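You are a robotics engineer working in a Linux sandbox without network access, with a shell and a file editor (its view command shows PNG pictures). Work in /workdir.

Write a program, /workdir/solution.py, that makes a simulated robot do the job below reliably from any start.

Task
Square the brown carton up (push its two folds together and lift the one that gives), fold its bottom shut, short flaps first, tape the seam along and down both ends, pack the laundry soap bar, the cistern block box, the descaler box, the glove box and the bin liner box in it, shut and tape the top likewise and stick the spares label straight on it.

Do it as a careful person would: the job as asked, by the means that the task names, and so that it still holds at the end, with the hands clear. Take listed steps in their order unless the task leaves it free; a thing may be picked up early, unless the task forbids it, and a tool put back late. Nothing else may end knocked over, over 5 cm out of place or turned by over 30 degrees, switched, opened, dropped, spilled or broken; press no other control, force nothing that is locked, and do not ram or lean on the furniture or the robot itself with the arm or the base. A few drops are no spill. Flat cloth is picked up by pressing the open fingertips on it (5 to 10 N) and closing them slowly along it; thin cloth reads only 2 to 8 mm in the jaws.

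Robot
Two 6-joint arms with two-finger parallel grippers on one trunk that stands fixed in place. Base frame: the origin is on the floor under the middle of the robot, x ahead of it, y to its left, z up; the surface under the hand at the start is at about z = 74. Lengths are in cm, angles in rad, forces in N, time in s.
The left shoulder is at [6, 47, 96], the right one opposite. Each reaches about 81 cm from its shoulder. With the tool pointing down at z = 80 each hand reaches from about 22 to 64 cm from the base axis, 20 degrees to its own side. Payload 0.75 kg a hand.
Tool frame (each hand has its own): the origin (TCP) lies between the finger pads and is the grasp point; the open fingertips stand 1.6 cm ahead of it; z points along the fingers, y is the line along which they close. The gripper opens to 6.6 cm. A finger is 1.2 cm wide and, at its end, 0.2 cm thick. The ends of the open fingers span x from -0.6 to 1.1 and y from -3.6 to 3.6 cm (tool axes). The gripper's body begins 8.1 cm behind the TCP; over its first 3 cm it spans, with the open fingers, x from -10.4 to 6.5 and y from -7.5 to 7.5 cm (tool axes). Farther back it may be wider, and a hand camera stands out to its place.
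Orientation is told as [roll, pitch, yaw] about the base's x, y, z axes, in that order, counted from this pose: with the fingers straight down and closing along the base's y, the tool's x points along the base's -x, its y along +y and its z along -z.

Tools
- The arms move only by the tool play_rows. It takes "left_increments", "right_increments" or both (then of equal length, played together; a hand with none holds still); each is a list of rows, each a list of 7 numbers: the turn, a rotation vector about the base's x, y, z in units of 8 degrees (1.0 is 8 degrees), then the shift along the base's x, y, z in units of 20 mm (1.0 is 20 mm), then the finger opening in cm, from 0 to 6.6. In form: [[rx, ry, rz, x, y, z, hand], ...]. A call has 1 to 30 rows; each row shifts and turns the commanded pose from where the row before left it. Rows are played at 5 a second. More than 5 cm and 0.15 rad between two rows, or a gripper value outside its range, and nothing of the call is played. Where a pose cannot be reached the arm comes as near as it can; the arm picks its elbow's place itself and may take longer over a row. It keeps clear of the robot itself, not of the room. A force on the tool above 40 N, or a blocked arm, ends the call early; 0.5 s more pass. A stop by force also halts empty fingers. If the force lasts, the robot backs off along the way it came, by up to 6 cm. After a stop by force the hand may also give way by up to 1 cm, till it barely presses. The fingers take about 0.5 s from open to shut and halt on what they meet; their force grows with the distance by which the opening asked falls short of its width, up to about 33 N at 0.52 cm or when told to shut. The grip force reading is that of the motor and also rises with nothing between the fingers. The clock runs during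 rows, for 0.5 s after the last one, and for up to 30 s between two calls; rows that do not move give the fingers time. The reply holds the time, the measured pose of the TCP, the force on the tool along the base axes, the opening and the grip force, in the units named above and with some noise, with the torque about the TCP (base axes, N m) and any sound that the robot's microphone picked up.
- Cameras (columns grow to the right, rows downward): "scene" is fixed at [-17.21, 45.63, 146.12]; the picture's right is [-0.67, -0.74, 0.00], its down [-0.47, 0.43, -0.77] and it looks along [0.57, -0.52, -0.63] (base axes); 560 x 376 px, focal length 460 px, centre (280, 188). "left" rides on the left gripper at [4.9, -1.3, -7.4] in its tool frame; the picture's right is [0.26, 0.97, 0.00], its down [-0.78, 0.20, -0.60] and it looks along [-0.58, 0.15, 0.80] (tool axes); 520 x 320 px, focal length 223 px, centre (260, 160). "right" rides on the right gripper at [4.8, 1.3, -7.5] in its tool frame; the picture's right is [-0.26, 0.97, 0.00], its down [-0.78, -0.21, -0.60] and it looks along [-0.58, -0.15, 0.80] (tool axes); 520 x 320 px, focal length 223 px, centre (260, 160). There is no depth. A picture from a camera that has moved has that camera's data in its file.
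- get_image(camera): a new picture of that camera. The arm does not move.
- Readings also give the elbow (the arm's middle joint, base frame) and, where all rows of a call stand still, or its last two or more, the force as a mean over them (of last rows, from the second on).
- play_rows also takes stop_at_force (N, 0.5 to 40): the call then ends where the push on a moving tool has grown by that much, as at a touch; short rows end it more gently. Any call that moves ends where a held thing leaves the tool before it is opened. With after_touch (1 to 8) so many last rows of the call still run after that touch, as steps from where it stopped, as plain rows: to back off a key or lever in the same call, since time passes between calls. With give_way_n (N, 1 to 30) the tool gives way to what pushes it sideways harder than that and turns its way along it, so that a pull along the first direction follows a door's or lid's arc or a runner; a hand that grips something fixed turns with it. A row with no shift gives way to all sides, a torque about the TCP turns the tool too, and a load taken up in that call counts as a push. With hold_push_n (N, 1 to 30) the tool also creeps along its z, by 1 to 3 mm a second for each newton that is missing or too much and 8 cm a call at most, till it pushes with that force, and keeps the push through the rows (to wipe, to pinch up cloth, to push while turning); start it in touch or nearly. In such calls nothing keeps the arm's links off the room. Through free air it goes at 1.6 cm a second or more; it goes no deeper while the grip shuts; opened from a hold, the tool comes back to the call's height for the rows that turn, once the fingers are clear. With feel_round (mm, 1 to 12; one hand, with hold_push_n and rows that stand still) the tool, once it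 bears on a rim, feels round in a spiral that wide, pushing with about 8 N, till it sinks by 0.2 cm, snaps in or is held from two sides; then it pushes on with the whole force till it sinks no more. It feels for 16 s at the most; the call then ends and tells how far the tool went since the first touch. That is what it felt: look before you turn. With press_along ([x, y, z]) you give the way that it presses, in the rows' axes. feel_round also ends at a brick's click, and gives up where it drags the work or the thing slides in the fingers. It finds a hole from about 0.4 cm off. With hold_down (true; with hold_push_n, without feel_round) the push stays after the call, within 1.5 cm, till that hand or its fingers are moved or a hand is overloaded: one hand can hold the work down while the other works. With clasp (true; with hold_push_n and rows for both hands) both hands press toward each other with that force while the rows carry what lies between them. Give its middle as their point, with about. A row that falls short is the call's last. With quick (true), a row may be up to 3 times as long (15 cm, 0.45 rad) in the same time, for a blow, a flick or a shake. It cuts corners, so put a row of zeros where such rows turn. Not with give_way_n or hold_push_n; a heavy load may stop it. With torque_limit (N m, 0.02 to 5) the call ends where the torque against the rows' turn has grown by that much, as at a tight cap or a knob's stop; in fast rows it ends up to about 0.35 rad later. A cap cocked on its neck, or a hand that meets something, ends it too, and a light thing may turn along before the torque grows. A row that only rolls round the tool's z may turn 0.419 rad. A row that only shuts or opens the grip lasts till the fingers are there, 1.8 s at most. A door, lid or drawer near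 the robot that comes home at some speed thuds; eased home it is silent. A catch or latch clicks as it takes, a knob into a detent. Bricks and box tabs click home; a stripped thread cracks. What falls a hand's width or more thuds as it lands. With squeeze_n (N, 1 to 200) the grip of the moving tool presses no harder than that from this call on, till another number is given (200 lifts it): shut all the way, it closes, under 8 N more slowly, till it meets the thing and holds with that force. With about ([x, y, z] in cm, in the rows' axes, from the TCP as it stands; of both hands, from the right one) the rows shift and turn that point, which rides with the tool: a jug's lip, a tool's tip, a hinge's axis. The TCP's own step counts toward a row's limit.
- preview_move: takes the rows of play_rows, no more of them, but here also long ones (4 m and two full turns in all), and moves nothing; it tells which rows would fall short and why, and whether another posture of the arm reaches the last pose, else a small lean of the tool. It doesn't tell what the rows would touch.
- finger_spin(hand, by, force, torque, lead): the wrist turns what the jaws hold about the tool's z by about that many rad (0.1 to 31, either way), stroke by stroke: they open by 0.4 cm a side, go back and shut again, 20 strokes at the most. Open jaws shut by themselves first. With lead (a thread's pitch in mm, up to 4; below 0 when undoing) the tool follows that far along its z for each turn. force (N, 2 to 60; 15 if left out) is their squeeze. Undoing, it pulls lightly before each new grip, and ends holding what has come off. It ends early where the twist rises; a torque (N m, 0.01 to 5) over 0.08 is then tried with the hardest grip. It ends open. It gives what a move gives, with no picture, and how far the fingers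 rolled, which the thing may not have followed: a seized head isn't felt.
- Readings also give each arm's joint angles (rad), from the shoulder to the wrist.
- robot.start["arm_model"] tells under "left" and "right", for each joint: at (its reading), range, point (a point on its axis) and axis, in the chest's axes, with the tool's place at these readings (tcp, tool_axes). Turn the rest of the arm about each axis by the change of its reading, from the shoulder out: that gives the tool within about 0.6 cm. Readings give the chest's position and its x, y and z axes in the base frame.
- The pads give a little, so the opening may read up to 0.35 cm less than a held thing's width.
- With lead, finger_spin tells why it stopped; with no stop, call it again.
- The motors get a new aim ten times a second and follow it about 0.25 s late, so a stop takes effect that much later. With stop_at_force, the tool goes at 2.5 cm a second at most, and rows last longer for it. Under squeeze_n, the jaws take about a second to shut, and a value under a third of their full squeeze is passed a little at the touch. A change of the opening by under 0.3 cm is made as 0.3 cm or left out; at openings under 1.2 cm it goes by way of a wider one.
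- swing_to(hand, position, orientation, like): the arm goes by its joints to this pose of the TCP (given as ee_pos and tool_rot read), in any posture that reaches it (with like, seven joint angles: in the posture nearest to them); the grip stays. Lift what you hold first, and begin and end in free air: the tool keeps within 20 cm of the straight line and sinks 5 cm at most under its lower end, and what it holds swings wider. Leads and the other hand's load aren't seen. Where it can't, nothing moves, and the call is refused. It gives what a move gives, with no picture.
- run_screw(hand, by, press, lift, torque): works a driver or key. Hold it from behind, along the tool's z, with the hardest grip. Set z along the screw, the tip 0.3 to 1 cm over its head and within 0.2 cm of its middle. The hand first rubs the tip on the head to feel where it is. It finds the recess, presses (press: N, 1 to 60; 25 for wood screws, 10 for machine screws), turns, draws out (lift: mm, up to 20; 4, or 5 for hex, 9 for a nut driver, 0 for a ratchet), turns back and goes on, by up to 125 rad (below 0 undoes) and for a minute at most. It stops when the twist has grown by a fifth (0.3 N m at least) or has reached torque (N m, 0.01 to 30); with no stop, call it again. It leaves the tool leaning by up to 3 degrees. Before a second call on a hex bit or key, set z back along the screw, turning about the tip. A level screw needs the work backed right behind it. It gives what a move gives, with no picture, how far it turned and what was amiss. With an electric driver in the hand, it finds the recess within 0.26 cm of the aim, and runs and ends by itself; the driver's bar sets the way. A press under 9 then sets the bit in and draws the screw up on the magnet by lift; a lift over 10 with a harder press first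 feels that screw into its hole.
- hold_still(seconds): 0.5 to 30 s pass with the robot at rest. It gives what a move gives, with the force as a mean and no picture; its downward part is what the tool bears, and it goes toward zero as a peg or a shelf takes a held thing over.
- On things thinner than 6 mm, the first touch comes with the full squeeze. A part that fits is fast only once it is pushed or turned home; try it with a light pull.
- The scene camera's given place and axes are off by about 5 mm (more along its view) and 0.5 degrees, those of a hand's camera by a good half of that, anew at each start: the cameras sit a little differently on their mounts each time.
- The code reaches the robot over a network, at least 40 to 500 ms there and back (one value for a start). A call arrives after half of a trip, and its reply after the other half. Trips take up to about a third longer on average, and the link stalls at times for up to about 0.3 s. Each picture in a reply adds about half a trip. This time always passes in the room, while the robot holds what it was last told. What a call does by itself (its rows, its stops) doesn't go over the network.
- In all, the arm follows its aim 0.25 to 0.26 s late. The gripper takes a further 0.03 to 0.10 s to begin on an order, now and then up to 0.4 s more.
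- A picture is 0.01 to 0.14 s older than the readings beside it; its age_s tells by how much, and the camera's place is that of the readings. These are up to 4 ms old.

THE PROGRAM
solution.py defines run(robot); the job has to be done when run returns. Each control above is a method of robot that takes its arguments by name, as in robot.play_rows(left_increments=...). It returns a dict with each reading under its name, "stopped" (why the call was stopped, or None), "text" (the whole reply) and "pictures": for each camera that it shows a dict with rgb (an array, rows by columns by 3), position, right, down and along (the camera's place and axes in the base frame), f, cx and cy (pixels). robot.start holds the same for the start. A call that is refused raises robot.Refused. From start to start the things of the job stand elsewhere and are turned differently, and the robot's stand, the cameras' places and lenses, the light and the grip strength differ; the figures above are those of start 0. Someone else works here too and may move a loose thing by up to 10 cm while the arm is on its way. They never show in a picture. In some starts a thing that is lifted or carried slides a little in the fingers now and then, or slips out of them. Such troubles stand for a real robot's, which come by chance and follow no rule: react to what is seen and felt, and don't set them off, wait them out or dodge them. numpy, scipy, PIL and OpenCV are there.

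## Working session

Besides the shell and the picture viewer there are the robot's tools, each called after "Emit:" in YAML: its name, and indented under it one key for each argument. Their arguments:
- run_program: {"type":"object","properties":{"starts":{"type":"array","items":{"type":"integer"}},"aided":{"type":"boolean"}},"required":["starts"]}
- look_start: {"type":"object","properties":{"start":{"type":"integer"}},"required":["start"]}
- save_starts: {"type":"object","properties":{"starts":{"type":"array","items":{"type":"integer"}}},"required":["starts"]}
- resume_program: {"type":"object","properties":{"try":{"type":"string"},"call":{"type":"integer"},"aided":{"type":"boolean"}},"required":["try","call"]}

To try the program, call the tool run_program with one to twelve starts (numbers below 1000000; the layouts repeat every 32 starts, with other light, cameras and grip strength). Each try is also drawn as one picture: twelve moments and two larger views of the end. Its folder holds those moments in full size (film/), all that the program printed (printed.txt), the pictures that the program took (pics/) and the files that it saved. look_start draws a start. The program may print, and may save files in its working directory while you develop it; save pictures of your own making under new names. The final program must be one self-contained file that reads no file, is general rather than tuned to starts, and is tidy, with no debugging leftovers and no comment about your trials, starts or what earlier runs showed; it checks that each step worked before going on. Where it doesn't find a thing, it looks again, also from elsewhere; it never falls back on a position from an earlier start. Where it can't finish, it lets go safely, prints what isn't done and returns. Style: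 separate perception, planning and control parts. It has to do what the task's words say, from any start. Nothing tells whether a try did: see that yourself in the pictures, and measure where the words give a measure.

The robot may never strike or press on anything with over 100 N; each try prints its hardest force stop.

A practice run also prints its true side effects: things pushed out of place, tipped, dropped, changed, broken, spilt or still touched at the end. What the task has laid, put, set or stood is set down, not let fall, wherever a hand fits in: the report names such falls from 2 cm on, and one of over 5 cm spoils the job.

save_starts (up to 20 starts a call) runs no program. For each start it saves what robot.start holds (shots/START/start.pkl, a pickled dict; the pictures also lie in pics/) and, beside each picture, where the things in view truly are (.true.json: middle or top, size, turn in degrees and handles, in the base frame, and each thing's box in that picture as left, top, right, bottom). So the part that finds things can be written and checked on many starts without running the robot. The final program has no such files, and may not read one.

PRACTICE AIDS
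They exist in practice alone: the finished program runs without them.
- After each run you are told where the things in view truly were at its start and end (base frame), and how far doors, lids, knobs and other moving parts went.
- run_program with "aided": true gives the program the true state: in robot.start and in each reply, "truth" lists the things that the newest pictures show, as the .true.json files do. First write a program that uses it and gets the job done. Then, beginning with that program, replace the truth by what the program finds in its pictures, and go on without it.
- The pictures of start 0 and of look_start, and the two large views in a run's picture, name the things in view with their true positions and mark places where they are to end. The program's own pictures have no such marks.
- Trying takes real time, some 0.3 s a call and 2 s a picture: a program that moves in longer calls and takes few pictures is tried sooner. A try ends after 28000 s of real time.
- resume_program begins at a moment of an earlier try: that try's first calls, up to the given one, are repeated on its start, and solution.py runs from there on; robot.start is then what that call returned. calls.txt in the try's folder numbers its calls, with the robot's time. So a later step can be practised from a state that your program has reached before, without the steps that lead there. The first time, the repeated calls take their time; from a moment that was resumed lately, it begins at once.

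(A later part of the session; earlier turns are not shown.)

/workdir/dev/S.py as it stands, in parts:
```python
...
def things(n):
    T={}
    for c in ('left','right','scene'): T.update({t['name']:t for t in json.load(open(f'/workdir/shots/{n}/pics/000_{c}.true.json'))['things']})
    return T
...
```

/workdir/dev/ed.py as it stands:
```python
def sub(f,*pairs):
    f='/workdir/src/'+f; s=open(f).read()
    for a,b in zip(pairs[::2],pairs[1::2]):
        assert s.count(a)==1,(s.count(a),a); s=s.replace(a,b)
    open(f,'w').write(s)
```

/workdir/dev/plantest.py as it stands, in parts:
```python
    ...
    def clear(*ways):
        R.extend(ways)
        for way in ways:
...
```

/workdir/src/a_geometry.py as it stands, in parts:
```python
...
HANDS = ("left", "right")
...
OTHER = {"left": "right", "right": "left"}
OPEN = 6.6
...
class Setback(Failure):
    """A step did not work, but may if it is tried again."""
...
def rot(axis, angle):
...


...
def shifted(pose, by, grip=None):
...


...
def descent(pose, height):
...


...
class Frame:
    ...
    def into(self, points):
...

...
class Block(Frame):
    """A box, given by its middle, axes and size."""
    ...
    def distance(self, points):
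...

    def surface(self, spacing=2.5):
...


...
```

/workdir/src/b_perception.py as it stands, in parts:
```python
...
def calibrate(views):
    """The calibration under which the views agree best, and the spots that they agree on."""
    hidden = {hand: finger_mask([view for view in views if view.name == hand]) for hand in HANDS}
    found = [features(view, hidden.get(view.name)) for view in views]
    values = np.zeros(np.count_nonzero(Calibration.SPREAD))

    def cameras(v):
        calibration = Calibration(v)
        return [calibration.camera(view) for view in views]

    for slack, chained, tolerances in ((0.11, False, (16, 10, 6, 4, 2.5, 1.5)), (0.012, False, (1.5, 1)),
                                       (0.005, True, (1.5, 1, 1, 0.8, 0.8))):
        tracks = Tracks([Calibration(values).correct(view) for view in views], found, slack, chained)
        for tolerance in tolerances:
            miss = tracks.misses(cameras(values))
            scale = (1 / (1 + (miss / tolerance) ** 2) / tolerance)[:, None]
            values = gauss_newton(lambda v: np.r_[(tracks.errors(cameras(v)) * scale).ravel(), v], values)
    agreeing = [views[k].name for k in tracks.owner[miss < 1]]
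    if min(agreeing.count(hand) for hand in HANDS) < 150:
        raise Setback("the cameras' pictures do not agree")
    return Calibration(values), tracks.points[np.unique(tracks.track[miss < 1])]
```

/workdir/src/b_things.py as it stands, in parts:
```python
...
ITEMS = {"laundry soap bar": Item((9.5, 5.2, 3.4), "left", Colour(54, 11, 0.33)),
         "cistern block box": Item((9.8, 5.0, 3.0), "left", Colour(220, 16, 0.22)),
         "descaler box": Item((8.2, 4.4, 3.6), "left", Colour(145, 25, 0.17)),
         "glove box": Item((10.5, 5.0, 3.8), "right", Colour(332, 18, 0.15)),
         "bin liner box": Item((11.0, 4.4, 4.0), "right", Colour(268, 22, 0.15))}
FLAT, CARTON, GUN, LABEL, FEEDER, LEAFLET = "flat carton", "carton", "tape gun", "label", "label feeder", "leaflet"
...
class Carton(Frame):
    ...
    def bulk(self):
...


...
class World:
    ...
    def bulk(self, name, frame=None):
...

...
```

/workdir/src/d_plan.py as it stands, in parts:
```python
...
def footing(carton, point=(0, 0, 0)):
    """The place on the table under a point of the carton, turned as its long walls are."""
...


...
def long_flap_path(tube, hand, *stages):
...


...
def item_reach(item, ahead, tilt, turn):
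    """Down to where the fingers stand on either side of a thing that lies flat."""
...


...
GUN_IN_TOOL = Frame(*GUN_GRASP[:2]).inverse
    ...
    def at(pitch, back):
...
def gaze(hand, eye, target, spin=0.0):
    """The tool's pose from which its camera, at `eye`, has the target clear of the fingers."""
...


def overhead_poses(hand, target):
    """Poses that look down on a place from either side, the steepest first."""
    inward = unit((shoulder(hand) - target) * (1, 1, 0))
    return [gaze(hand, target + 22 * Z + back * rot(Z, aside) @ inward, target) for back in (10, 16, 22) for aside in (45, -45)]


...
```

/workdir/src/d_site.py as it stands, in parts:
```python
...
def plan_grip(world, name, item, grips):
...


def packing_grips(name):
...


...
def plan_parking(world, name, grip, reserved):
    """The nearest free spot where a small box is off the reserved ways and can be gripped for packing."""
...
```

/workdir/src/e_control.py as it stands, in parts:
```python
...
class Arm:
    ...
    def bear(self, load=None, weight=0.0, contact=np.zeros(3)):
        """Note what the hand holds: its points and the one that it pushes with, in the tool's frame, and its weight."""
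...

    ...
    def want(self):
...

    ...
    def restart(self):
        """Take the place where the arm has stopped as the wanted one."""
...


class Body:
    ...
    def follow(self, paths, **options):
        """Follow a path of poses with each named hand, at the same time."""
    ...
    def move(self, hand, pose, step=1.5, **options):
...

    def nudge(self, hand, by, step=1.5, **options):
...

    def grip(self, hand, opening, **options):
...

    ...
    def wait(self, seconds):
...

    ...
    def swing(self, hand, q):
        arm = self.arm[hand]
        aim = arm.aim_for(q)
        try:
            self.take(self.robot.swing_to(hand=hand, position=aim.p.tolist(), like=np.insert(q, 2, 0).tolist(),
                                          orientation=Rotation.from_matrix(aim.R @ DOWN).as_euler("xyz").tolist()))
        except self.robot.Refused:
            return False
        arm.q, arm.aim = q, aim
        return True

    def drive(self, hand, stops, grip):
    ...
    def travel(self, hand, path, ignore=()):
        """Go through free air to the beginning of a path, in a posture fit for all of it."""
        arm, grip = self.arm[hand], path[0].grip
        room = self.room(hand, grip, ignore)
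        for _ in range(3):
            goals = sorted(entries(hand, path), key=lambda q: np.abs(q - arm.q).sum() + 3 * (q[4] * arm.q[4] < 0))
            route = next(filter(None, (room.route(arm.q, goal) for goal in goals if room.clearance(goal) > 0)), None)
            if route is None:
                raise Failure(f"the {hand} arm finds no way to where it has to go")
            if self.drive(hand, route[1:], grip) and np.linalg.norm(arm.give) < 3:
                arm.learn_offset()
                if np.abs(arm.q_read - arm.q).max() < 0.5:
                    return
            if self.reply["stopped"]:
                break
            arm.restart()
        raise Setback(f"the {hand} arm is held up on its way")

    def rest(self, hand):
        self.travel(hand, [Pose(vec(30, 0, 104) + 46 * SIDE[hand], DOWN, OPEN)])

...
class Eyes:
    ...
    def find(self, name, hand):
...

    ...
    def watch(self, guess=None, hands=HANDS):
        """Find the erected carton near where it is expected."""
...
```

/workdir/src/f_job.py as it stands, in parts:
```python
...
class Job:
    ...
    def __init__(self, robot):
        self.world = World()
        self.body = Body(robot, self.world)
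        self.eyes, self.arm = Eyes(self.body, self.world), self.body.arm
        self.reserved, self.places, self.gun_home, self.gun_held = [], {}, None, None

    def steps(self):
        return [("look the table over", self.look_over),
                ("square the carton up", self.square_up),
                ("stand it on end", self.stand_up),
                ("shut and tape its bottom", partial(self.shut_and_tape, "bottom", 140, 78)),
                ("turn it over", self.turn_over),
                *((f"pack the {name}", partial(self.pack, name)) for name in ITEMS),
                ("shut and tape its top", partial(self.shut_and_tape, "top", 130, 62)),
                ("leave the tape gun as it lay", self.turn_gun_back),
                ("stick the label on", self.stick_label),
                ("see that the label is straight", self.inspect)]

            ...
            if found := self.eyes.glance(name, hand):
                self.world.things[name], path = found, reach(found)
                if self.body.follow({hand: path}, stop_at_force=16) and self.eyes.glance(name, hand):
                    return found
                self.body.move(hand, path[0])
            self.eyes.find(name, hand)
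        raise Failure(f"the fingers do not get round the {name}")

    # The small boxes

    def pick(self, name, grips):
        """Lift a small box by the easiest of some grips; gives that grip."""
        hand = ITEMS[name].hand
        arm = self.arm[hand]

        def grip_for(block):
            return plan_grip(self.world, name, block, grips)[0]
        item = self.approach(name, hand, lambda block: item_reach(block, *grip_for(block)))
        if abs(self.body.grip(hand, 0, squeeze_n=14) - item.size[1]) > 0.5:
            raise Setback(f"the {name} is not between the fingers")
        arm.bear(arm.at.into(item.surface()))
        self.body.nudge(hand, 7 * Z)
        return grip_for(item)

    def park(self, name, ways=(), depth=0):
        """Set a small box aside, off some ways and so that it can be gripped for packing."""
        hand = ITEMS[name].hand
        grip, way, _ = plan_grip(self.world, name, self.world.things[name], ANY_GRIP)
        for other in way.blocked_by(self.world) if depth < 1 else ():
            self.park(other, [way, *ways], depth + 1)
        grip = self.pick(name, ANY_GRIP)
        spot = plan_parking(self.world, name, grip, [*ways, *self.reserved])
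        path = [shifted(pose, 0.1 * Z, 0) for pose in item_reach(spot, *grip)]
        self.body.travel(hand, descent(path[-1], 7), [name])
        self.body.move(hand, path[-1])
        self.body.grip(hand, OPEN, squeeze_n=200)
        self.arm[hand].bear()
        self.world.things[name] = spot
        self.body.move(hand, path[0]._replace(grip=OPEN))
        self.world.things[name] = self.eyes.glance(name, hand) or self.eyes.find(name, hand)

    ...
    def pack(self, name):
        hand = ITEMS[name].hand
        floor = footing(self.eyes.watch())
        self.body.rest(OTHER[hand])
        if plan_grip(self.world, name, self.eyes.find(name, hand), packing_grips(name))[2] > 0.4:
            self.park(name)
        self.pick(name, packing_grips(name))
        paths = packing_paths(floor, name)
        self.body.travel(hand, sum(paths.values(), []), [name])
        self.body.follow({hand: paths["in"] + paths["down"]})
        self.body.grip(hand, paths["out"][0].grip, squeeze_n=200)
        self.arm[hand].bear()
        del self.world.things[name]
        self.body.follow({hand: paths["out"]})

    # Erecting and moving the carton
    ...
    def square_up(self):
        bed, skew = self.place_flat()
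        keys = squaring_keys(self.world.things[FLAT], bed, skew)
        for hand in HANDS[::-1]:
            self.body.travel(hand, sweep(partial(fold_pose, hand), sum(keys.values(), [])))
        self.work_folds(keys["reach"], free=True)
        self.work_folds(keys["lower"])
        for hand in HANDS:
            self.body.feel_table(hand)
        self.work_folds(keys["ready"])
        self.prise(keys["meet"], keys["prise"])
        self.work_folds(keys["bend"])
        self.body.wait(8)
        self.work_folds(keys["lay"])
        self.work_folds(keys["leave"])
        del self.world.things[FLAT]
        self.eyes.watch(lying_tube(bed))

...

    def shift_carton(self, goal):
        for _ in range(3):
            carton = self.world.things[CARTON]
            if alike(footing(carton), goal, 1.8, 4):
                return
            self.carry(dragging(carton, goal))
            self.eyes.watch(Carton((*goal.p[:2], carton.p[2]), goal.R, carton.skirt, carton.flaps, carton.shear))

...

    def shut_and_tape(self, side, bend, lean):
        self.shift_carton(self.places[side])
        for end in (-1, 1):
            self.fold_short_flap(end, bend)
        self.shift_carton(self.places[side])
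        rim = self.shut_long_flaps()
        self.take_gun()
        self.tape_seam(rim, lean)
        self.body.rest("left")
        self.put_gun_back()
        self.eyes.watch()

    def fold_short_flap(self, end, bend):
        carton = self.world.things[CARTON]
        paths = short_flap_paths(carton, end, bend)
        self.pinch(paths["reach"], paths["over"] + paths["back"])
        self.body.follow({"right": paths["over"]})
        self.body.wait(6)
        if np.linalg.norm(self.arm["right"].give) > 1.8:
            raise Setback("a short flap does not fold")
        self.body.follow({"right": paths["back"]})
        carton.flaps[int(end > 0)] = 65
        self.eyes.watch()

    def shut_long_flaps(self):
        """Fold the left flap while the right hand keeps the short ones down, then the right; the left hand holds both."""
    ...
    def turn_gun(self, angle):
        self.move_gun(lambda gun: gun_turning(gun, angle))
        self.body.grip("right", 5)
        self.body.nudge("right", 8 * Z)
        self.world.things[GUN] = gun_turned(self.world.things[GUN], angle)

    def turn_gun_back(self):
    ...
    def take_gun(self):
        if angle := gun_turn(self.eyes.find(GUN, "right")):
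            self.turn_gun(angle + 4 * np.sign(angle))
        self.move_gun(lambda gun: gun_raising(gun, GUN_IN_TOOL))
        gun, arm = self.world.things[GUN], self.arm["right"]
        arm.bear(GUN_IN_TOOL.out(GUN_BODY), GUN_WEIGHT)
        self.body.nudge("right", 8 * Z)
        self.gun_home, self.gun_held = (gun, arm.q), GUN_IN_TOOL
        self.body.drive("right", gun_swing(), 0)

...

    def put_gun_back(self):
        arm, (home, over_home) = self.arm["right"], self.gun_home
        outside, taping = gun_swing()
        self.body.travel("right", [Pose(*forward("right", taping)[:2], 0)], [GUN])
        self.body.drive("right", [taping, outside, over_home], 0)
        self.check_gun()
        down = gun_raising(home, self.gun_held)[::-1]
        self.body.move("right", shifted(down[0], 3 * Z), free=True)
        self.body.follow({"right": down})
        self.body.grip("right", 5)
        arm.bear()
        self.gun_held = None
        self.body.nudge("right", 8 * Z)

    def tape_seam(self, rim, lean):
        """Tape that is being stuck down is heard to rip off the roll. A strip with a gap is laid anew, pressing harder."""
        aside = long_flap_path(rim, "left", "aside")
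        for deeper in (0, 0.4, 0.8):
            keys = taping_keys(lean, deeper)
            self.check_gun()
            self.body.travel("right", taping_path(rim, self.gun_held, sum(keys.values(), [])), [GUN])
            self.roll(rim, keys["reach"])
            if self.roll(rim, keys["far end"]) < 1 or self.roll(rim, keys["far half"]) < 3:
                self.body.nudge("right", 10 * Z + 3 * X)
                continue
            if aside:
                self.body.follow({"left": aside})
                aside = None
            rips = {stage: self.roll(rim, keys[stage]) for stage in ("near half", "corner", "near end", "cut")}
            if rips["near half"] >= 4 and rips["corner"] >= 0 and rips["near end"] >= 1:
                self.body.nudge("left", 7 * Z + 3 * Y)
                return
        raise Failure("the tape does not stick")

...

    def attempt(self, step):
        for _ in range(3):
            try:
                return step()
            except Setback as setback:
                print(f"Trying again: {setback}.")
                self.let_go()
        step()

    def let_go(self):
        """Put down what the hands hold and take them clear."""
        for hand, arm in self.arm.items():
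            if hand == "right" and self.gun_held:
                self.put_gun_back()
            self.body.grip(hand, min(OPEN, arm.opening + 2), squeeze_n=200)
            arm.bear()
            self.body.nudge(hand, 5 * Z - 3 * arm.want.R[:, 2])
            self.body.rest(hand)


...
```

```bash
cd /workdir && PYTHONPATH=dev python3 - <<'E'
from ed import sub
sub('d_plan.py','''    return [gaze(hand, target + 22 * Z + back * rot(Z, aside) @ inward, target) for back in (10, 16, 22) for aside in (45, -45)]''',
'''    return [gaze(hand, target + height * Z + back * rot(Z, aside) @ inward, target)
            for height, back in ((22, 10), (32, 11), (22, 16), (22, 22), (32, 22)) for aside in (45, -45)]''')
sub('e_control.py','''        arm.q, arm.aim = q, aim
        return True
''','''        if self.reply["stopped"]:
            arm.restart()
            raise Setback(f"a swing ended early ({self.reply['stopped']})")
        arm.q, arm.aim = q, aim
        return True
''')
sub('f_job.py','''        self.reserved, self.places, self.gun_home, self.gun_held = [], {}, None, None
''','''        self.reserved, self.places, self.gun_held = [], {}, GUN_IN_TOOL
        self.put_back = {}
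''','''        if abs(self.body.grip(hand, 0, squeeze_n=14) - item.size[1]) > 0.5:
            raise Setback(f"the {name} is not between the fingers")
        arm.bear(arm.at.into(item.surface()))
        self.body.nudge(hand, 7 * Z)
        return grip_for(item)
''','''        if np.abs(self.body.grip(hand, 0, squeeze_n=14) - item.size[1:]).min() > 0.5:
            raise Setback(f"the {name} is not between the fingers")
        arm.bear(arm.at.into(item.surface()))
        self.put_back[hand] = partial(self.set_down, name, item, grip_for(item))
        self.body.nudge(hand, 7 * Z)
        return grip_for(item)

    def set_down(self, name, spot, grip):
        hand, path = ITEMS[name].hand, [shifted(pose, 0.1 * Z, 0) for pose in item_reach(spot, *grip)]
        self.body.travel(hand, descent(path[-1], 7), [name])
        self.body.move(hand, path[-1])
        self.release(hand, OPEN)
        self.world.things[name] = spot
        self.body.move(hand, path[0]._replace(grip=OPEN))
''','''        spot = plan_parking(self.world, name, grip, [*ways, *self.reserved])
        path = [shifted(pose, 0.1 * Z, 0) for pose in item_reach(spot, *grip)]
        self.body.travel(hand, descent(path[-1], 7), [name])
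        self.body.move(hand, path[-1])
        self.body.grip(hand, OPEN, squeeze_n=200)
        self.arm[hand].bear()
        self.world.things[name] = spot
        self.body.move(hand, path[0]._replace(grip=OPEN))
''','''        self.set_down(name, plan_parking(self.world, name, grip, [*ways, *self.reserved]), grip)
''','''        floor = footing(self.eyes.watch())
        self.body.rest(OTHER[hand])
        if plan_grip(self.world, name, self.eyes.find(name, hand), packing_grips(name))[2] > 0.4:
            self.park(name)
''','''        floor = footing(self.eyes.watch())
        self.body.rest(OTHER[hand])
        if self.is_packed(name):
            return
        if plan_grip(self.world, name, self.world.things[name], packing_grips(name))[2] > 0.4:
            self.park(name)
''','''        self.body.grip(hand, paths["out"][0].grip, squeeze_n=200)
        self.arm[hand].bear()
        del self.world.things[name]
        self.body.follow({hand: paths["out"]})
''','''        self.release(hand, paths["out"][0].grip)
        self.world.things[name] = Block(self.arm[hand].at.p, floor.R, ITEMS[name].size)
        self.body.follow({hand: paths["out"]})
        if not self.is_packed(name):
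            raise Setback(f"the {name} is not in the carton")

    def is_packed(self, name):
        if self.world.things[CARTON].bulk.distance(self.eyes.find(name, ITEMS[name].hand).p) < -0.5:
            del self.world.things[name]
        return name not in self.world.things
''','''    # The small boxes
''','''    def release(self, hand, opening):
        self.body.grip(hand, opening, squeeze_n=200)
        self.arm[hand].bear()
        self.put_back.pop(hand, None)

    # The small boxes
''','''        self.shift_carton(self.places[side])
        for end in (-1, 1):
            self.fold_short_flap(end, bend)
        self.shift_carton(self.places[side])
        rim = self.shut_long_flaps()
        self.take_gun()
        self.tape_seam(rim, lean)
        self.body.rest("left")
        self.put_gun_back()
        self.eyes.watch()
''','''        self.shift_carton(self.places[side])
        rim = self.shut_long_flaps()
        self.attempt(partial(self.tape_seam, rim, lean), ["right"])
        self.body.rest("left")
''','''        carton = self.world.things[CARTON]
        paths = short_flap_paths''','''        self.shift_carton(self.places[side], 1.8 if end < 0 else 4)
        carton = self.world.things[CARTON]
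        paths = short_flap_paths''','def fold_short_flap(self, end, bend):','def fold_short_flap(self, side, end, bend):',
'def shift_carton(self, goal):','def shift_carton(self, goal, slack=1.8):','goal, 1.8, 4):','goal, slack, 2.2 * slack):',
'def shut_and_tape(self, side, bend, lean):','''def shutting(self, side, bend, lean):
        return [(f"fold the near {side} flap", partial(self.fold_short_flap, side, -1, bend)),
                (f"fold the far {side} flap", partial(self.fold_short_flap, side, 1, bend)),
                (f"fold and tape the long {side} flaps", partial(self.shut_and_tape, side, lean)),
                ("lay the tape gun down", self.return_gun)]

    def shut_and_tape(self, side, lean):''',
'''("shut and tape its bottom", partial(self.shut_and_tape, "bottom", 140, 78)),''','''*self.shutting("bottom", 140, 78),''',
'''("shut and tape its top", partial(self.shut_and_tape, "top", 130, 62)),''','''*self.shutting("top", 130, 62),''',
'''        self.gun_home, self.gun_held = (gun, arm.q), GUN_IN_TOOL
''','''        self.gun_held, self.put_back["right"] = GUN_IN_TOOL, partial(self.lay_gun, gun, arm.q)
''','''    def put_gun_back(self):
        arm, (home, over_home) = self.arm["right"], self.gun_home
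        outside''','''    def return_gun(self):
        if "right" in self.put_back:
            self.put_back["right"]()
        self.eyes.watch()

    def lay_gun(self, home, over_home):
        outside''','''        self.body.grip("right", 5)
        arm.bear()
        self.gun_held = None
''','''        self.release("right", 5)
''','''        aside = long_flap_path(rim, "left", "aside")
''','''        aside = long_flap_path(rim, "left", "aside")
        self.take_gun()
''','''    def attempt(self, step):''','''    def attempt(self, step, hands=HANDS):''','''                self.let_go()
        step()

    def let_go(self):
        """Put down what the hands hold and take them clear."""
        for hand, arm in self.arm.items():
            if hand == "right" and self.gun_held:
                self.put_gun_back()
            self.body.grip(hand, min(OPEN, arm.opening + 2), squeeze_n=200)
            arm.bear()
            self.body.nudge(hand, 5 * Z - 3 * arm.want.R[:, 2])
            self.body.rest(hand)
''','''                self.let_go(hands)
                if CARTON in self.world.things:
                    self.eyes.watch(hands=hands)
        step()

    def let_go(self, hands=HANDS):
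        """Put down what the hands hold and take them clear."""
        for hand in hands:
            arm = self.arm[hand]
            if hand in self.put_back and self.body.grip(hand, 0) > 1:
                self.put_back[hand]()
            self.release(hand, min(OPEN, arm.opening + 2))
            self.body.nudge(hand, 5 * Z - 3 * arm.want.R[:, 2])
        for hand in hands:
            self.body.rest(hand)
''','self.body.wait(8)','self.body.wait(3)')
E
sed -i 's/put_gun_back/lay_gun/' dev/b; sed -i 's/"the cameras/"the cameras/' src/e_control.py; dev/all
```

```text
(no output)
```

Emit:
run_program:
  starts: [38,63,44]
  aided: true

```text
start 38: the program ran to its end; ended at 718 s after 242 calls; force stops 0; side effects: sp carton front bottom is still touched; sp gun is still touched; picture: runs/113_start38/film.png
truly, at the start (base frame, cm): brown carton middle [43.5, -2.5, 74.2], turned -90.0 degrees; laundry soap bar middle [35.0, 15.5, 75.7], turned -2.0 degrees; brown carton inside top [38.8, -2.5, 82.8], turned -90.0 degrees; cistern block box middle [28.3, 35.7, 75.5], turned 93.0 degrees; descaler box middle [39.8, 39.2, 75.8], turned 147.0 degrees; glove box middle [35.0, -37.8, 75.9], turned 1.0 degrees; bin liner box middle [55.1, -39.1, 76.0], turned -2.0 degrees; spares label middle [52.0, 23.0, 81.5], turned -90.0 degrees; label feeder middle [54.6, 23.0, 77.7], turned -90.0 degrees; brown carton left bottom flap middle [34.3, 1.0, 74.9], turned to 0.0 degrees (shut 90.0, open 0.0); brown carton back bottom flap middle [33.9, -19.5, 75.2], turned to 0.0 degrees (shut 90.0, open 0.0); brown carton left wall middle [43.5, 1.0, 74.9], turned to 2.0 degrees (shut 90.0, open 0.0); brown carton right bottom flap middle [34.3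, -23.0, 74.5], turned to -0.0 degrees (shut 90.0, open 0.0); brown carton back wall middle [43.5, -19.5, 75.2], turned to 178.0 degrees (shut 90.0, open 0.0); brown carton front bottom flap middle [33.9, -2.5, 74.2], turned to 0.0 degrees (shut 90.0, open 0.0); brown carton left top flap middle [52.7, 1.0, 74.9], turned to 0.0 degrees (shut 90.0, open 0.0)
truly, at the end (base frame, cm): brown carton middle [35.8, 3.6, 87.9], turned 173.0 degrees; laundry soap bar middle [35.0, 15.5, 75.7], turned -2.0 degrees; brown carton inside top [34.8, -5.0, 92.6], turned 173.0 degrees; cistern block box middle [28.3, 35.7, 75.5], turned 93.0 degrees; descaler box middle [39.8, 39.2, 75.8], turned 147.0 degrees; glove box middle [35.0, -37.8, 75.9], turned 1.0 degrees; bin liner box middle [55.8, -63.9, 76.0], turned -18.0 degrees; spares label middle [52.0, 23.0, 81.5], turned -90.0 degrees; brown carton right bottom flap middle [26.8, -4.2, 92.8], turned to 90.0 degrees (shut 90.0, open 0.0); red tape gun middle [52.5, -8.1, 108.2], turned -90.0 degrees; brown carton front bottom flap middle [35.3, -0.7, 93.2], turned to 90.3 degrees (shut 90.0, open 0.0); brown carton right wall middle [22.6, -3.6, 87.9], turned to 88.8 degrees (shut 90.0, open 0.0); brown carton back bottom flap middle [34.0, -9.3, 93.2], turned to 90.1 degrees (shut 90.0, open 0.0); brown carton right top flap middle [22.6, -3.6, 78.6], turned to -0.0 degrees (shut 90.0, open 0.0); brown carton back wall middle [33.5, -13.6, 87.9], turned to 91.2 degrees (shut 90.0, open 0.0); brown carton front top flap middle [35.8, 3.4, 78.3], turned to 2.8 degrees (shut 90.0, open 0.0)
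truly, parts that move: brown carton left bottom flap turns from 90 (shut) to 0 (open) degrees: 0 at the start, 0 to 135.2 on the way, 90 at the end; brown carton back bottom flap turns from 90 (shut) to 0 (open) degrees: 0 at the start, -2.3 to 90.3 on the way, 90.1 at the end; brown carton left wall turns from 90 (shut) to 0 (open) degrees: 2 at the start, 2 to 135 on the way, 87.8 at the end; brown carton right bottom flap turns from 90 (shut) to 0 (open) degrees: -0 at the start, -0.4 to 136.4 on the way, 90 at the end; brown carton back wall turns from 90 (shut) to 0 (open) degrees: 178 at the start, 45 to 178 on the way, 91.2 at the end; brown carton front bottom flap turns from 90 (shut) to 0 (open) degrees: 0 at the start, 0 to 90.3 on the way, 90.3 at the end; brown carton left top flap turns from 90 (shut) to 0 (open) degrees: 0 at the start, 0 to 0 on the way, 0 at the end; brown carton front top flap turns from 90 (shut) to 0 (open) degrees: 0 at the start, 0 to 2.9 on the way, 2.8 at the end

start 63: the program ran to its end; ended at 971 s after 394 calls; force stops 0; side effects: none; picture: runs/113_start63/film.png
truly, at the start (base frame, cm): brown carton middle [41.7, -13.7, 74.2], turned -71.0 degrees; laundry soap bar middle [27.6, 5.6, 75.7], turned 171.0 degrees; brown carton inside top [37.3, -15.3, 82.8], turned -71.0 degrees; cistern block box middle [36.3, 14.5, 75.5], turned 8.0 degrees; descaler box middle [29.6, 26.5, 75.8], turned 168.0 degrees; glove box middle [28.8, -43.4, 75.9], turned 29.0 degrees; bin liner box middle [49.4, -48.8, 76.0], turned 22.0 degrees; spares label middle [50.5, 9.1, 81.5], turned -94.0 degrees; brown carton back wall middle [47.4, -29.7, 75.2], turned to 178.0 degrees (shut 90.0, open 0.0);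 brown carton back bottom flap middle [38.3, -32.9, 75.2], turned to 0.0 degrees (shut 90.0, open 0.0); brown carton back top flap middle [56.5, -26.5, 75.2], turned to 0.0 degrees (shut 90.0, open 0.0); label feeder middle [53.1, 8.9, 77.7], turned -94.0 degrees; brown carton left wall middle [40.6, -10.4, 74.9], turned to 2.0 degrees (shut 90.0, open 0.0); brown carton left bottom flap middle [31.8, -13.5, 74.9], turned to 0.0 degrees (shut 90.0, open 0.0); brown carton left top flap middle [49.3, -7.3, 74.9], turned to 0.0 degrees (shut 90.0, open 0.0); brown carton front bottom flap middle [32.6, -16.9, 74.2], turned to 0.0 degrees (shut 90.0, open 0.0)
truly, at the end (base frame, cm): brown carton middle [32.7, 1.9, 79.5], turned -3.0 degrees; cistern block box middle [36.3, 14.5, 75.5], turned 8.0 degrees; descaler box middle [29.6, 26.5, 75.8], turned 168.0 degrees; glove box middle [28.8, -43.4, 75.9], turned 29.0 degrees; bin liner box middle [56.0, -51.7, 76.0], turned 24.0 degrees; spares label middle [50.5, 9.1, 81.5], turned -94.0 degrees; red tape gun middle [38.6, -63.4, 76.9], turned 9.0 degrees; brown carton back top flap middle [32.5, -15.5, 89.1], turned to -0.5 degrees (shut 90.0, open 0.0); brown carton back wall middle [32.5, -15.4, 79.5], turned to 92.2 degrees (shut 90.0, open 0.0); brown carton left top flap middle [20.4, -6.1, 88.7], turned to 0.0 degrees (shut 90.0, open 0.0); brown carton right top flap middle [44.8, -7.4, 88.7], turned to -0.0 degrees (shut 90.0, open 0.0)
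truly, parts that move: brown carton back wall turns from 90 (shut) to 0 (open) degrees: 178 at the start, 45 to 178 on the way, 92.2 at the end; brown carton back bottom flap turns from 90 (shut) to 0 (open) degrees: 0 at the start, -2.6 to 90.3 on the way, 90.2 at the end; brown carton back top flap turns from 90 (shut) to 0 (open) degrees: 0 at the start, -1.2 to 3.1 on the way, -0.5 at the end; brown carton left wall turns from 90 (shut) to 0 (open) degrees: 2 at the start, 2 to 135 on the way, 87.8 at the end; brown carton left bottom flap turns from 90 (shut) to 0 (open) degrees: 0 at the start, 0 to 134.3 on the way, 89.9 at the end; brown carton left top flap turns from 90 (shut) to 0 (open) degrees: 0 at the start, 0 to 0 on the way, 0 at the end; brown carton front bottom flap turns from 90 (shut) to 0 (open) degrees: 0 at the start, 0 to 90.3 on the way, 90.2 at the end; brown carton front top flap turns from 90 (shut) to 0 (open) degrees: 0 at the start, 0 to 2.3 on the way, 1.4 at the end

start 44: the program ran to its end; ended at 933 s after 347 calls; force stops 0; side effects: none; picture: runs/113_start44/film.png
truly, at the start (base frame, cm): laundry soap bar middle [40.0, 9.5, 75.7], turned 0.0 degrees; brown carton inside top [35.7, -7.0, 82.8], turned -103.0 degrees; cistern block box middle [36.5, 18.9, 75.5], turned 25.0 degrees; descaler box middle [34.3, 32.4, 75.8], turned -139.0 degrees; glove box middle [30.3, -38.9, 75.9], turned -20.0 degrees; bin liner box middle [44.5, -43.5, 76.0], turned -1.0 degrees; spares label middle [51.5, 13.4, 81.5], turned -79.0 degrees; brown carton back wall middle [36.5, -24.6, 75.2], turned to 178.0 degrees (shut 90.0, open 0.0); brown carton back bottom flap middle [27.1, -22.5, 75.2], turned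 to 0.0 degrees (shut 90.0, open 0.0); brown carton back top flap middle [45.9, -26.7, 75.2], turned to 0.0 degrees (shut 90.0, open 0.0); brown carton left bottom flap middle [32.0, -2.6, 74.9], turned to 0.0 degrees (shut 90.0, open 0.0); brown carton left wall middle [41.0, -4.6, 74.9], turned to 2.0 degrees (shut 90.0, open 0.0); brown carton front bottom flap middle [30.9, -5.9, 74.2], turned to 0.0 degrees (shut 90.0, open 0.0); brown carton front top flap middle [49.7, -10.1, 74.2], turned to 0.0 degrees (shut 90.0, open 0.0); brown carton left top flap middle [50.0, -6.6, 74.9], turned to 0.0 degrees (shut 90.0, open 0.0); label feeder middle [54.0, 13.8, 77.7], turned -79.0 degrees
truly, at the end (base frame, cm): brown carton middle [33.3, 1.9, 79.5], turned -3.0 degrees; cistern block box middle [36.5, 18.9, 75.5], turned 25.0 degrees; descaler box middle [34.3, 32.4, 75.8], turned -139.0 degrees; glove box middle [36.2, -69.9, 75.9], turned -8.0 degrees; bin liner box middle [44.5, -43.5, 76.0], turned -1.0 degrees; spares label middle [51.5, 13.4, 81.5], turned -79.0 degrees; brown carton front top flap middle [33.3, 1.9, 89.1], turned to 0.8 degrees (shut 90.0, open 0.0); brown carton left top flap middle [20.9, -6.1, 88.7], turned to 0.1 degrees (shut 90.0, open 0.0); red tape gun middle [38.0, -57.2, 76.9], turned 13.0 degrees; brown carton back top flap middle [32.8, -15.6, 89.1], turned to -1.3 degrees (shut 90.0, open 0.0); brown carton right top flap middle [45.2, -7.5, 88.7], turned to 0.0 degrees (shut 90.0, open 0.0); brown carton left wall middle [20.9, -6.1, 79.5], turned to 88.2 degrees (shut 90.0, open 0.0); label feeder middle [54.0, 13.8, 77.7], turned -79.0 degrees; brown carton back wall middle [32.8, -15.5, 79.5], turned to 91.8 degrees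 (shut 90.0, open 0.0); brown carton right wall middle [45.2, -7.5, 79.5], turned to 88.2 degrees (shut 90.0, open 0.0)
truly, parts that move: brown carton back wall turns from 90 (shut) to 0 (open) degrees: 178 at the start, 45 to 178 on the way, 91.8 at the end; brown carton back bottom flap turns from 90 (shut) to 0 (open) degrees: 0 at the start, -2.3 to 90.3 on the way, 90.2 at the end; brown carton back top flap turns from 90 (shut) to 0 (open) degrees: 0 at the start, -1.6 to 2.3 on the way, -1.3 at the end; brown carton left bottom flap turns from 90 (shut) to 0 (open) degrees: 0 at the start, 0 to 134.2 on the way, 90 at the end; brown carton left wall turns from 90 (shut) to 0 (open) degrees: 2 at the start, 2 to 135 on the way, 88.2 at the end; brown carton front bottom flap turns from 90 (shut) to 0 (open) degrees: 0 at the start, 0 to 90.3 on the way, 90.2 at the end; brown carton front top flap turns from 90 (shut) to 0 (open) degrees: 0 at the start, 0 to 2.3 on the way, 0.8 at the end; brown carton left top flap turns from 90 (shut) to 0 (open) degrees: 0 at the start, 0 to 0.1 on the way, 0.1 at the end
```

```bash
cd /workdir && dev/s 113
```

```text
== 113_start38 242 717.8
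52/S1 f 58 flat ca (43.9 -11.8 91) e(0.3 -0.8 -179)
 f 75 flat ca (44.0 -11.7 -89) e(0.4 -0.7 1)
154/S5 h 215 (([-0.3,  0. ,  0.1]), -4)
 h 221 (([0.6, 0. , 0.3]), -3)
 h 237 (([1. , 0. , 0.8]), -6)
 r 241 14.8 0  [14.5 -0.  -5.2]
 r 242 13.5 0  [13.3 -0.1  0.9]
 EXC Failure('the right arm cannot follow its path') [('shut_and_tape', 1965), ('tape_seam', 2071), ('nudge', 1561), ('move', 1558), ('follow', 1550)]
== 113_start44 347 933.3
52/S1 f 58 flat ca (38.3 -16.6 -102) e(-0.2 -0.2 1)
 f 86 flat ca (38.3 -16.7 -102) e(-0.2 -0.4 1)
234/S6 h 242 (([0.6, 0. , 0.6]), -12)
293/S8 g 312 laundry e(-0.4 0.3 0) -> e(-0.6 0.3 0)
 f 320 laundry (8.1 -88.3 34) e(-30.5 -76.1 37)
 Trying again: the laundry soap bar is not in the carton.
 f 347 laundry (8.8 -87.1 -176) e(-29.8 -74.9 -173)
 347 park laundry
 EXC Failure('the left arm finds no way to where it has to go') [('pack', 1835), ('park', 1816), ('pick', 1794), ('approach', 1771), ('travel', 1628)]
== 113_start63 394 971.1
53/S1 f 59 flat ca (45.1 -22.0 -70) e(0.5 -0.2 1)
 f 89 flat ca (45.1 -22.0 -70) e(0.5 -0.3 1)
170/S5 h 238 (([0. , 0. , 0.3]), -6)
257/S6 h 265 (([0.2, 0. , 0.1]), 4)
316/S8 f 342 laundry (55.1 50.8 -160) e(17.2 62.3 -157)
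 Trying again: the laundry soap bar is not in the carton.
 f 373 laundry (47.8 67.1 -142) e(9.9 78.6 -139)
 g 375 laundry e(9.9 78.6 -139) -> None
 f 380 laundry (36.9 78.1 37) e(-1.0 89.6 40)
 g 382 laundry e(-1.0 89.6 40) -> None
 f 387 laundry (34.3 51.6 -23) e(-3.6 63.1 -20)
 g 389 laundry e(-3.6 63.1 -20) -> None
 f 394 laundry (24.8 66.6 -132) e(-13.1 78.1 -129)
 EXC Failure('the left arm finds no way to where it has to go') [('pack', 1836), ('pick', 1794), ('approach', 1771), ('travel', 1628)]
```

```bash
cd /workdir && sed -n '/STEP 3/,$p' runs/113_start38/log.txt | cut -c1-150; cat dev/v | head -30; cat dev/r; cat dev/S.py
```

```text
122 STEP 3
122 fold_short_flap bottom -1 140
   c 138 5 (34.7 -5.9 -0) sh-3 [65  0  4  3] e[ 0.  -0.1 -0.2] y180.0 rb82 lw88
138 STEP 4
138 fold_short_flap bottom 1 140
   c 154 5 (34.9 -5.7 -1) sh-2 [65 65  1  3] e[ 0.1 -0.1 -0.2] y178.0 lb81 rb81 lw88
154 STEP 5
154 shut_and_tape bottom 78
154 shut_long_flaps
   c 172 3 (35.2 -5.0 -2) sh-4 [90 90  3 91] e[ 0.3 -0.1 -0.2] y178.0 fb90 lb90 rb90 ft3 lw88
   c 188 3 (34.5 -5.5 -5) sh-4 [90 90 97 94] e[ 0.1 -0.3 -0.2] y173.0 bb90 fb89 lb90 rb90 lw88
188 tape_seam 78
188 take_gun
193 turn_gun 14
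   h 215 (array([-0.3,  0. ,  0.1]), -4)
   r 217 14.8 0  [14.8 -0.2 -4.6]
   r 218 13.5 0  [13.5 -0.1 -0.3]
   h 221 (array([0.6, 0. , 0.3]), -3)
   r 223 14.8 0  [14.6  0.  -3.7]
   r 224 13.5 1  [13.6 -0.3  0.3]
   r 226 1 4  [-0.   0.3  2.2]
   r 229 -11.2 5  [-12.7  -0.3   0.2]
   r 232 -14.3 -1 snap [-14.5   0.   -0.7]
   r 233 -13.5 0  [-13.3   0.1  -3.6]
   r 235 -18 0  [-17.8  -0.2   8.6]
   h 237 (array([1. , 0. , 0.8]), -6)
   r 241 14.8 0  [14.5 -0.  -5.2]
   r 242 13.5 0  [13.3 -0.1  0.9]
EXC Failure('the right arm cannot follow its path') [('run', 2283), ('attempt', 2139), ('g', 2228), ('shut_and_tape', 1965), ('attempt', 2139), ('g', 
#!/usr/bin/env python3
"""v [cols] [scale] [slice] : montage of the pictures of the newest run (hand pictures turned upright)"""
import sys,glob,os,json
sys.path.insert(0,'/workdir/dev')
from mont import mont
from PIL import Image
run=os.environ.get('RUN')
run=sorted(glob.glob(f'/workdir/runs/{run}*'))[-1] if run else max(glob.glob('/workdir/runs/*'),key=lambda d:int(os.path.basename(d).split('_')[0]))
f=sorted([x for x in glob.glob(run+'/pics/*.png') if '/000_' not in x],key=lambda x:int(os.path.basename(x).split('_')[0]))
cols=int(sys.argv[1]) if len(sys.argv)>1 else 3; sc=float(sys.argv[2]) if len(sys.argv)>2 else 1
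if len(sys.argv)>3:
    a=sys.argv[3]
    if ':' in a: f=eval('f['+a+']')
    elif a.isalpha(): f=[x for x in f if a in os.path.basename(x)]
    elif '-' in a: lo,hi=map(int,a.split('-')); f=[x for x in f if lo<=int(os.path.basename(x).split('_')[0])<=hi]
    else: f=[x for x in f if int(os.path.basename(x).split('_')[0]) in eval('['+a+']')]
ims=[]
for x in f:
    i=Image.open(x).convert('RGB')
    j=x[:-4]+'.json'
    if os.path.exists(j) and json.load(open(j))['down'][2]>0: i=i.rotate(180)
    ims.append(i)
print(run,len(f))
mont(ims,'/workdir/v/a.png',cols,sc,[os.path.basename(x) for x in f])
#!/usr/bin/env python3
"""r RUN a b [hand]: readings"""
import sys,glob,pickle,numpy as np
np.set_printoptions(precision=1,suppress=True,linewidth=200)
d=sorted(glob.glob(f'/workdir/runs/{sys.argv[1]}*'))[-1]; f=open(d+'/replies.pkl','rb'); Rs=[]
try:
    while 1: Rs.append(pickle.load(f))
except EOFError: pass
calls=[l.split() for l in open(d+'/calls.txt') if l[0].isdigit() or l.strip()[0].isdigit()]; off=int(calls[-1][0])-(len(Rs)-1); kind={int(c[0]):c[-1] for c in calls}
for n in range(int(sys.argv[2]),int(sys.argv[3])+1):
    o=Rs[n-off]
    if kind.get(n)=='get_image': continue
    print(n,kind.get(n,'')[:5],o.get('clock'),*[f"{h[0]}{np.array(o[h+'_ee_pos'])} F{np.array(o[h+'_contact_force']).round().astype(int)} o{o[h+'_opening']}" for h in (sys.argv[4:] or ('left','right'))],o.get('heard') or '')
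import glob,pickle,time,sys,json,os
exec(''.join(open(f).read() for f in sorted(glob.glob('/workdir/src/[a-f]*_*.py'))))
np.set_printoptions(precision=2,suppress=True,linewidth=200)
def things(n):
    T={}
    for c in ('left','right','scene'): T.update({t['name']:t for t in json.load(open(f'/workdir/shots/{n}/pics/000_{c}.true.json'))['things']})
    return T
def flat_of(n):
    t=things(n)['brown carton inside']; R=rot(Z,t['yaw']); return Frame(vec(*t['top'][:2],74)+R@vec(8.5,4.8,0),R)
def replies(run):
    f=open(sorted(glob.glob(f'/workdir/runs/{run}*'))[-1]+'/replies.pkl','rb'); Rs=[]
    try:
        while 1: Rs.append({**(Rs[-1] if Rs else {}),**pickle.load(f)})
    except EOFError: return Rs
def cal10():
    C=Calibration(); C.offset={'right':np.radians([-.99,-.12,.15,3.49,-.5,-.76]),'left':np.radians([-1.54,-.11,-.39,4.38,2.31,-3.63])}; C.foot={'right':vec(-.09,-.36,.03),'left':vec(.37,.17,-.05)}; return C
def run_view(run,name,C=None):
    from PIL import Image
    f=sorted(glob.glob(f'/workdir/runs/{run}*'))[-1]+'/pics/'+name; j=json.load(open(f+'.json')); j['rgb']=np.array(Image.open(f+'.png').convert('RGB')); cam=name.split('_')[1]; q=None
    if cam!='scene':
        def d(r):
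            R=Rotation.from_euler('xyz',r[cam+'_tool_rot']).as_matrix()@DOWN; return np.linalg.norm(R@camera_mount(cam).p+r[cam+'_ee_pos']-j['position'])
        q=np.delete(min(replies(run),key=d)[cam+'_joint angles'],2)
    v=View(cam,j,q); return C.correct(v) if C else v
def rectify(v,o,u,w,nu,nw,s=20):
    g=np.mgrid[0:nw*s,0:nu*s]/s; P=o+g[1][...,None]*u+g[0][...,None]*w; m=v.project(P).astype(np.float32); return cv2.remap(v.rgb,m[...,0],m[...,1],cv2.INTER_LINEAR)
def show(ims,cols=3,sc=1,names=None):
    sys.path.insert(0,'/workdir/dev'); from mont import mont; from PIL import Image
    mont([Image.fromarray(np.ascontiguousarray(i)) for i in ims],'/workdir/v/a.png',cols,sc,names or ['']*len(ims))
COL={'laundry soap bar':(230,200,0),'cistern block box':(0,80,220),'descaler box':(0,160,60),'glove box':(240,100,160),'bin liner box':(130,60,190),'label feeder':(60,60,60),'spares label':(170,170,170),'red tape gun':(220,0,0)}
def blocks_of(n):
    T=things(n); B={k:Block(t['centre'],rot(Z,t['yaw']),t['size']) for k,t in T.items() if 'tilt' in t and 'brown carton' not in k}
    if 'label feeder' not in B and 'spares label' in B: l=B['spares label']; B['label feeder']=Block(l.out((0,2.5,-3.75)),l.R,(12,11.8,7.5))
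    return B
def top_map(B,s=3):
    im=np.full((70*s,130*s,3),255,np.uint8); px=lambda P:np.round(np.c_[(55-P[:,1])*s,(85-P[:,0])*s]).astype(np.int32)
    for x in range(20,85,10): cv2.line(im,(0,(85-x)*s),(130*s,(85-x)*s),(225,225,225) if x!=40 else (190,190,190))
    for y in range(-70,55,10): cv2.line(im,((55-y)*s,0),((55-y)*s,70*s),(225,225,225) if y else (190,190,190))
    for k,b in B.items():
        P=px(b.out(np.array([(1,1,0),(1,-1,0),(-1,-1,0),(-1,1,0)])*b.size/2))
        cv2.fillPoly(im,[P],COL[k]) if k in COL else cv2.polylines(im,[P],True,(150,90,30) if 'flat' in k else (0,0,0))
    return im,px
class W0:
    table=74
    def __init__(s,n): s.things=blocks_of(n)
def start_views(n):
    s=pickle.load(open(f'/workdir/shots/{n}/start.pkl','rb'))
    return {c:View(c,p,None if c=='scene' else np.delete(s[c+'_joint angles'],2)) for c,p in s['pictures'].items()}
def survey(s):
    """calibrated survey views, truth, calibration, track points"""
    f=sorted(glob.glob(f'/workdir/runs/*_start{s}/views.pkl'))[-1]; D,T=pickle.load(open(f,'rb')); V=[View(n,p,q) for n,q,p in D]
    hid={h:finger_mask([v for v in V if v.name==h]) for h in HANDS}
    if not os.path.exists(f+'.cal'):
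        t=time.time(); C,n,tr,miss=calibrate(V,hid); print(s,n,'t',round(time.time()-t,1),'median miss',np.median(miss).round(2),np.bincount(tr.owner[miss<1]))
        for h in HANDS: print('  ',h,np.degrees(C.offset[h]),C.foot[h],C.mount[h].p)
        pickle.dump(({k:(m.p,m.R) for k,m in C.mount.items()},C.foot,C.offset,tr.points[np.unique(tr.track[miss<1])]),open(f+'.cal','wb'))
    m,foot,off,pts=pickle.load(open(f+'.cal','rb')); C=Calibration(); C.mount={k:Frame(*a) for k,a in m.items()}; C.foot,C.offset=foot,off
    for v in V: v.hidden=hid.get(v.name)
    return [C.correct(v) for v in V],T,C,pts
SURV=sorted({int(f.split('start')[1].split('/')[0]) for f in glob.glob('/workdir/runs/*/views.pkl')})
def balanced(V):
    W={c:table_colour([v for v in V if v.name==c]) for c in {v.name for v in V}}
    return [v.balance(W[v.name]) for v in V]
def true_frames(T):
    F={n:Block(T[n]['centre'],rot(Z,T[n]['yaw']),T[n]['size']) for n in ITEMS}
    t=T['brown carton inside']; R=rot(Z,t['yaw']); F['flat']=Frame(vec(*t['top'][:2],74)+R@vec(8.5,4.8,0),R)
    t=T['red tape gun']; R=rot(Z,t['yaw']); F['gun']=Frame(t['handles'][0]+R@vec(7.25,0,0),R)
    t=T['spares label']; F['label']=upright(*t['centre'],t['yaw']+90); return F
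def overlay(fit,views=None,col=(0,0,255)):
    ims=[]
    for v in views or fit.views:
        im=v.rgb.copy()
        for c,O in fit.shape(v.p,*fit.values).items():
            for o in O:
                if v.into(o)[:,2].min()>1: cv2.polylines(im,[cv2.convexHull(np.int32(16*v.project(o)))],True,col,1,cv2.LINE_AA,4)
        ims.append(im if v.name=='scene' else im[::-1,::-1])
    return ims
def world_of(n):
    d=pickle.load(open('/workdir/dev/lay.pkl','rb'))[n]; w=World(); g=list(d['gun']); g[3]=g[3] if abs(g[3])<25 else 8
    L=upright(*d['leaf'][:2],74,d['leaf'][2]).frame(Frame((-10,0,0),rot(Y,30))).block(span((0,-23,-1),(10,23,31)))
    w.things={FLAT:upright(*d['flat']),GUN:upright(*g),LEAFLET:L,FEEDER:upright(*d['label']),LABEL:upright(*d['label']),**{k:Block(c,rot(Z,y),ITEMS[k].size) for k,(c,y) in d['items'].items()}}
    ys=[f.p[1] for f in w.things.values()]; w.outline=cv2.convexHull(np.float32([(x,y) for x in (21,90) for y in (min(ys)-9,max(max(ys)+6,48))])); return w
def world_map(w,extra=(),s=3):
    im=np.full((75*s,135*s,3),255,np.uint8); px=lambda P:np.round(np.c_[(58-P[:,1])*s,(85-P[:,0])*s]).astype(np.int32)
    for P,c in extra:
        for p in px(P[P[:,2]<78.5]): cv2.circle(im,p.tolist(),0,c)
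    for k in w.things:
        for b in w.bulk(k):
            H=cv2.convexHull(px(b.surface(50))); cv2.fillPoly(im,[H],COL[k]) if k in COL else cv2.polylines(im,[H],True,(150,90,30) if k==FLAT else (200,0,0) if k==GUN else (0,0,0))
    return im
def why(w,x): return f'[f{x.freedom:.2f} h{x.headroom:.1f} '+' '.join(f'{k[:7]}{x.gap(B):.1f}' for k,B in [('plat',[PLATFORM])]+[(k,w.bulk(k)) for k in w.things if k not in x.ignore] if x.gap(B)<1.3)+']'
def hh(hand,path,other,opose):
    """least gap between two arms"""
    qo=max(postures(other,opose),key=lambda q:q[4]); c,r=body_balls(other,qo,opose.grip); g=[]
    for q0 in entries(hand,path):
        g.append(round(min((cdist(a,c)-r-b[:,None]).min() for a,b in (body_balls(hand,q,p.grip) for q,p in zip(track(hand,path,q0),path))),1))
    return g
import io,zlib
class _U(pickle.Unpickler):
    def persistent_load(s,n): return globals().get(n)
def rundir(run): return sorted(glob.glob(f'/workdir/runs/{run}*'))[-1]
def fits(run,kind=None,ns=None):
    """(n,kind,data,T)"""
    from PIL import Image
    d=rundir(run); P=sorted([x for x in glob.glob(d+'/pics/*.png') if '/000_' not in x],key=lambda x:int(os.path.basename(x).split('_')[0])); f=open(d+'/fits.pkl','rb'); g=[l for l in open(d+'/calls.txt')][-(len(replies(run))-1):]; P=P[-sum('get_image' in l for l in g):]
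    try:
        while 1:
            n,k,b=pickle.load(f)
            if (kind and not (k in kind if not isinstance(kind,str) else k.startswith(kind))) or (ns and n not in ns): continue
            data,T,W=_U(io.BytesIO(zlib.decompress(b))).load()
            for v in data[0]:
                assert v.name in P[v.k-1],(v.name,P[v.k-1]); v.rgb=np.array(Image.open(P[v.k-1]).convert('RGB')); v.balance(W[v.name])
            yield n,k,data,T
    except EOFError: pass
def state(run,k):
    f=open(rundir(run)+'/states.pkl','rb')
    while 1:
        n,s=pickle.load(f)
        if n==k: return _U(io.BytesIO(zlib.decompress(s))).load()
def ev(v,c):
    e=np.dstack([np.uint8(127+127*v.evidence(c))]*3); return e if v.name=='scene' else e[::-1,::-1]
```

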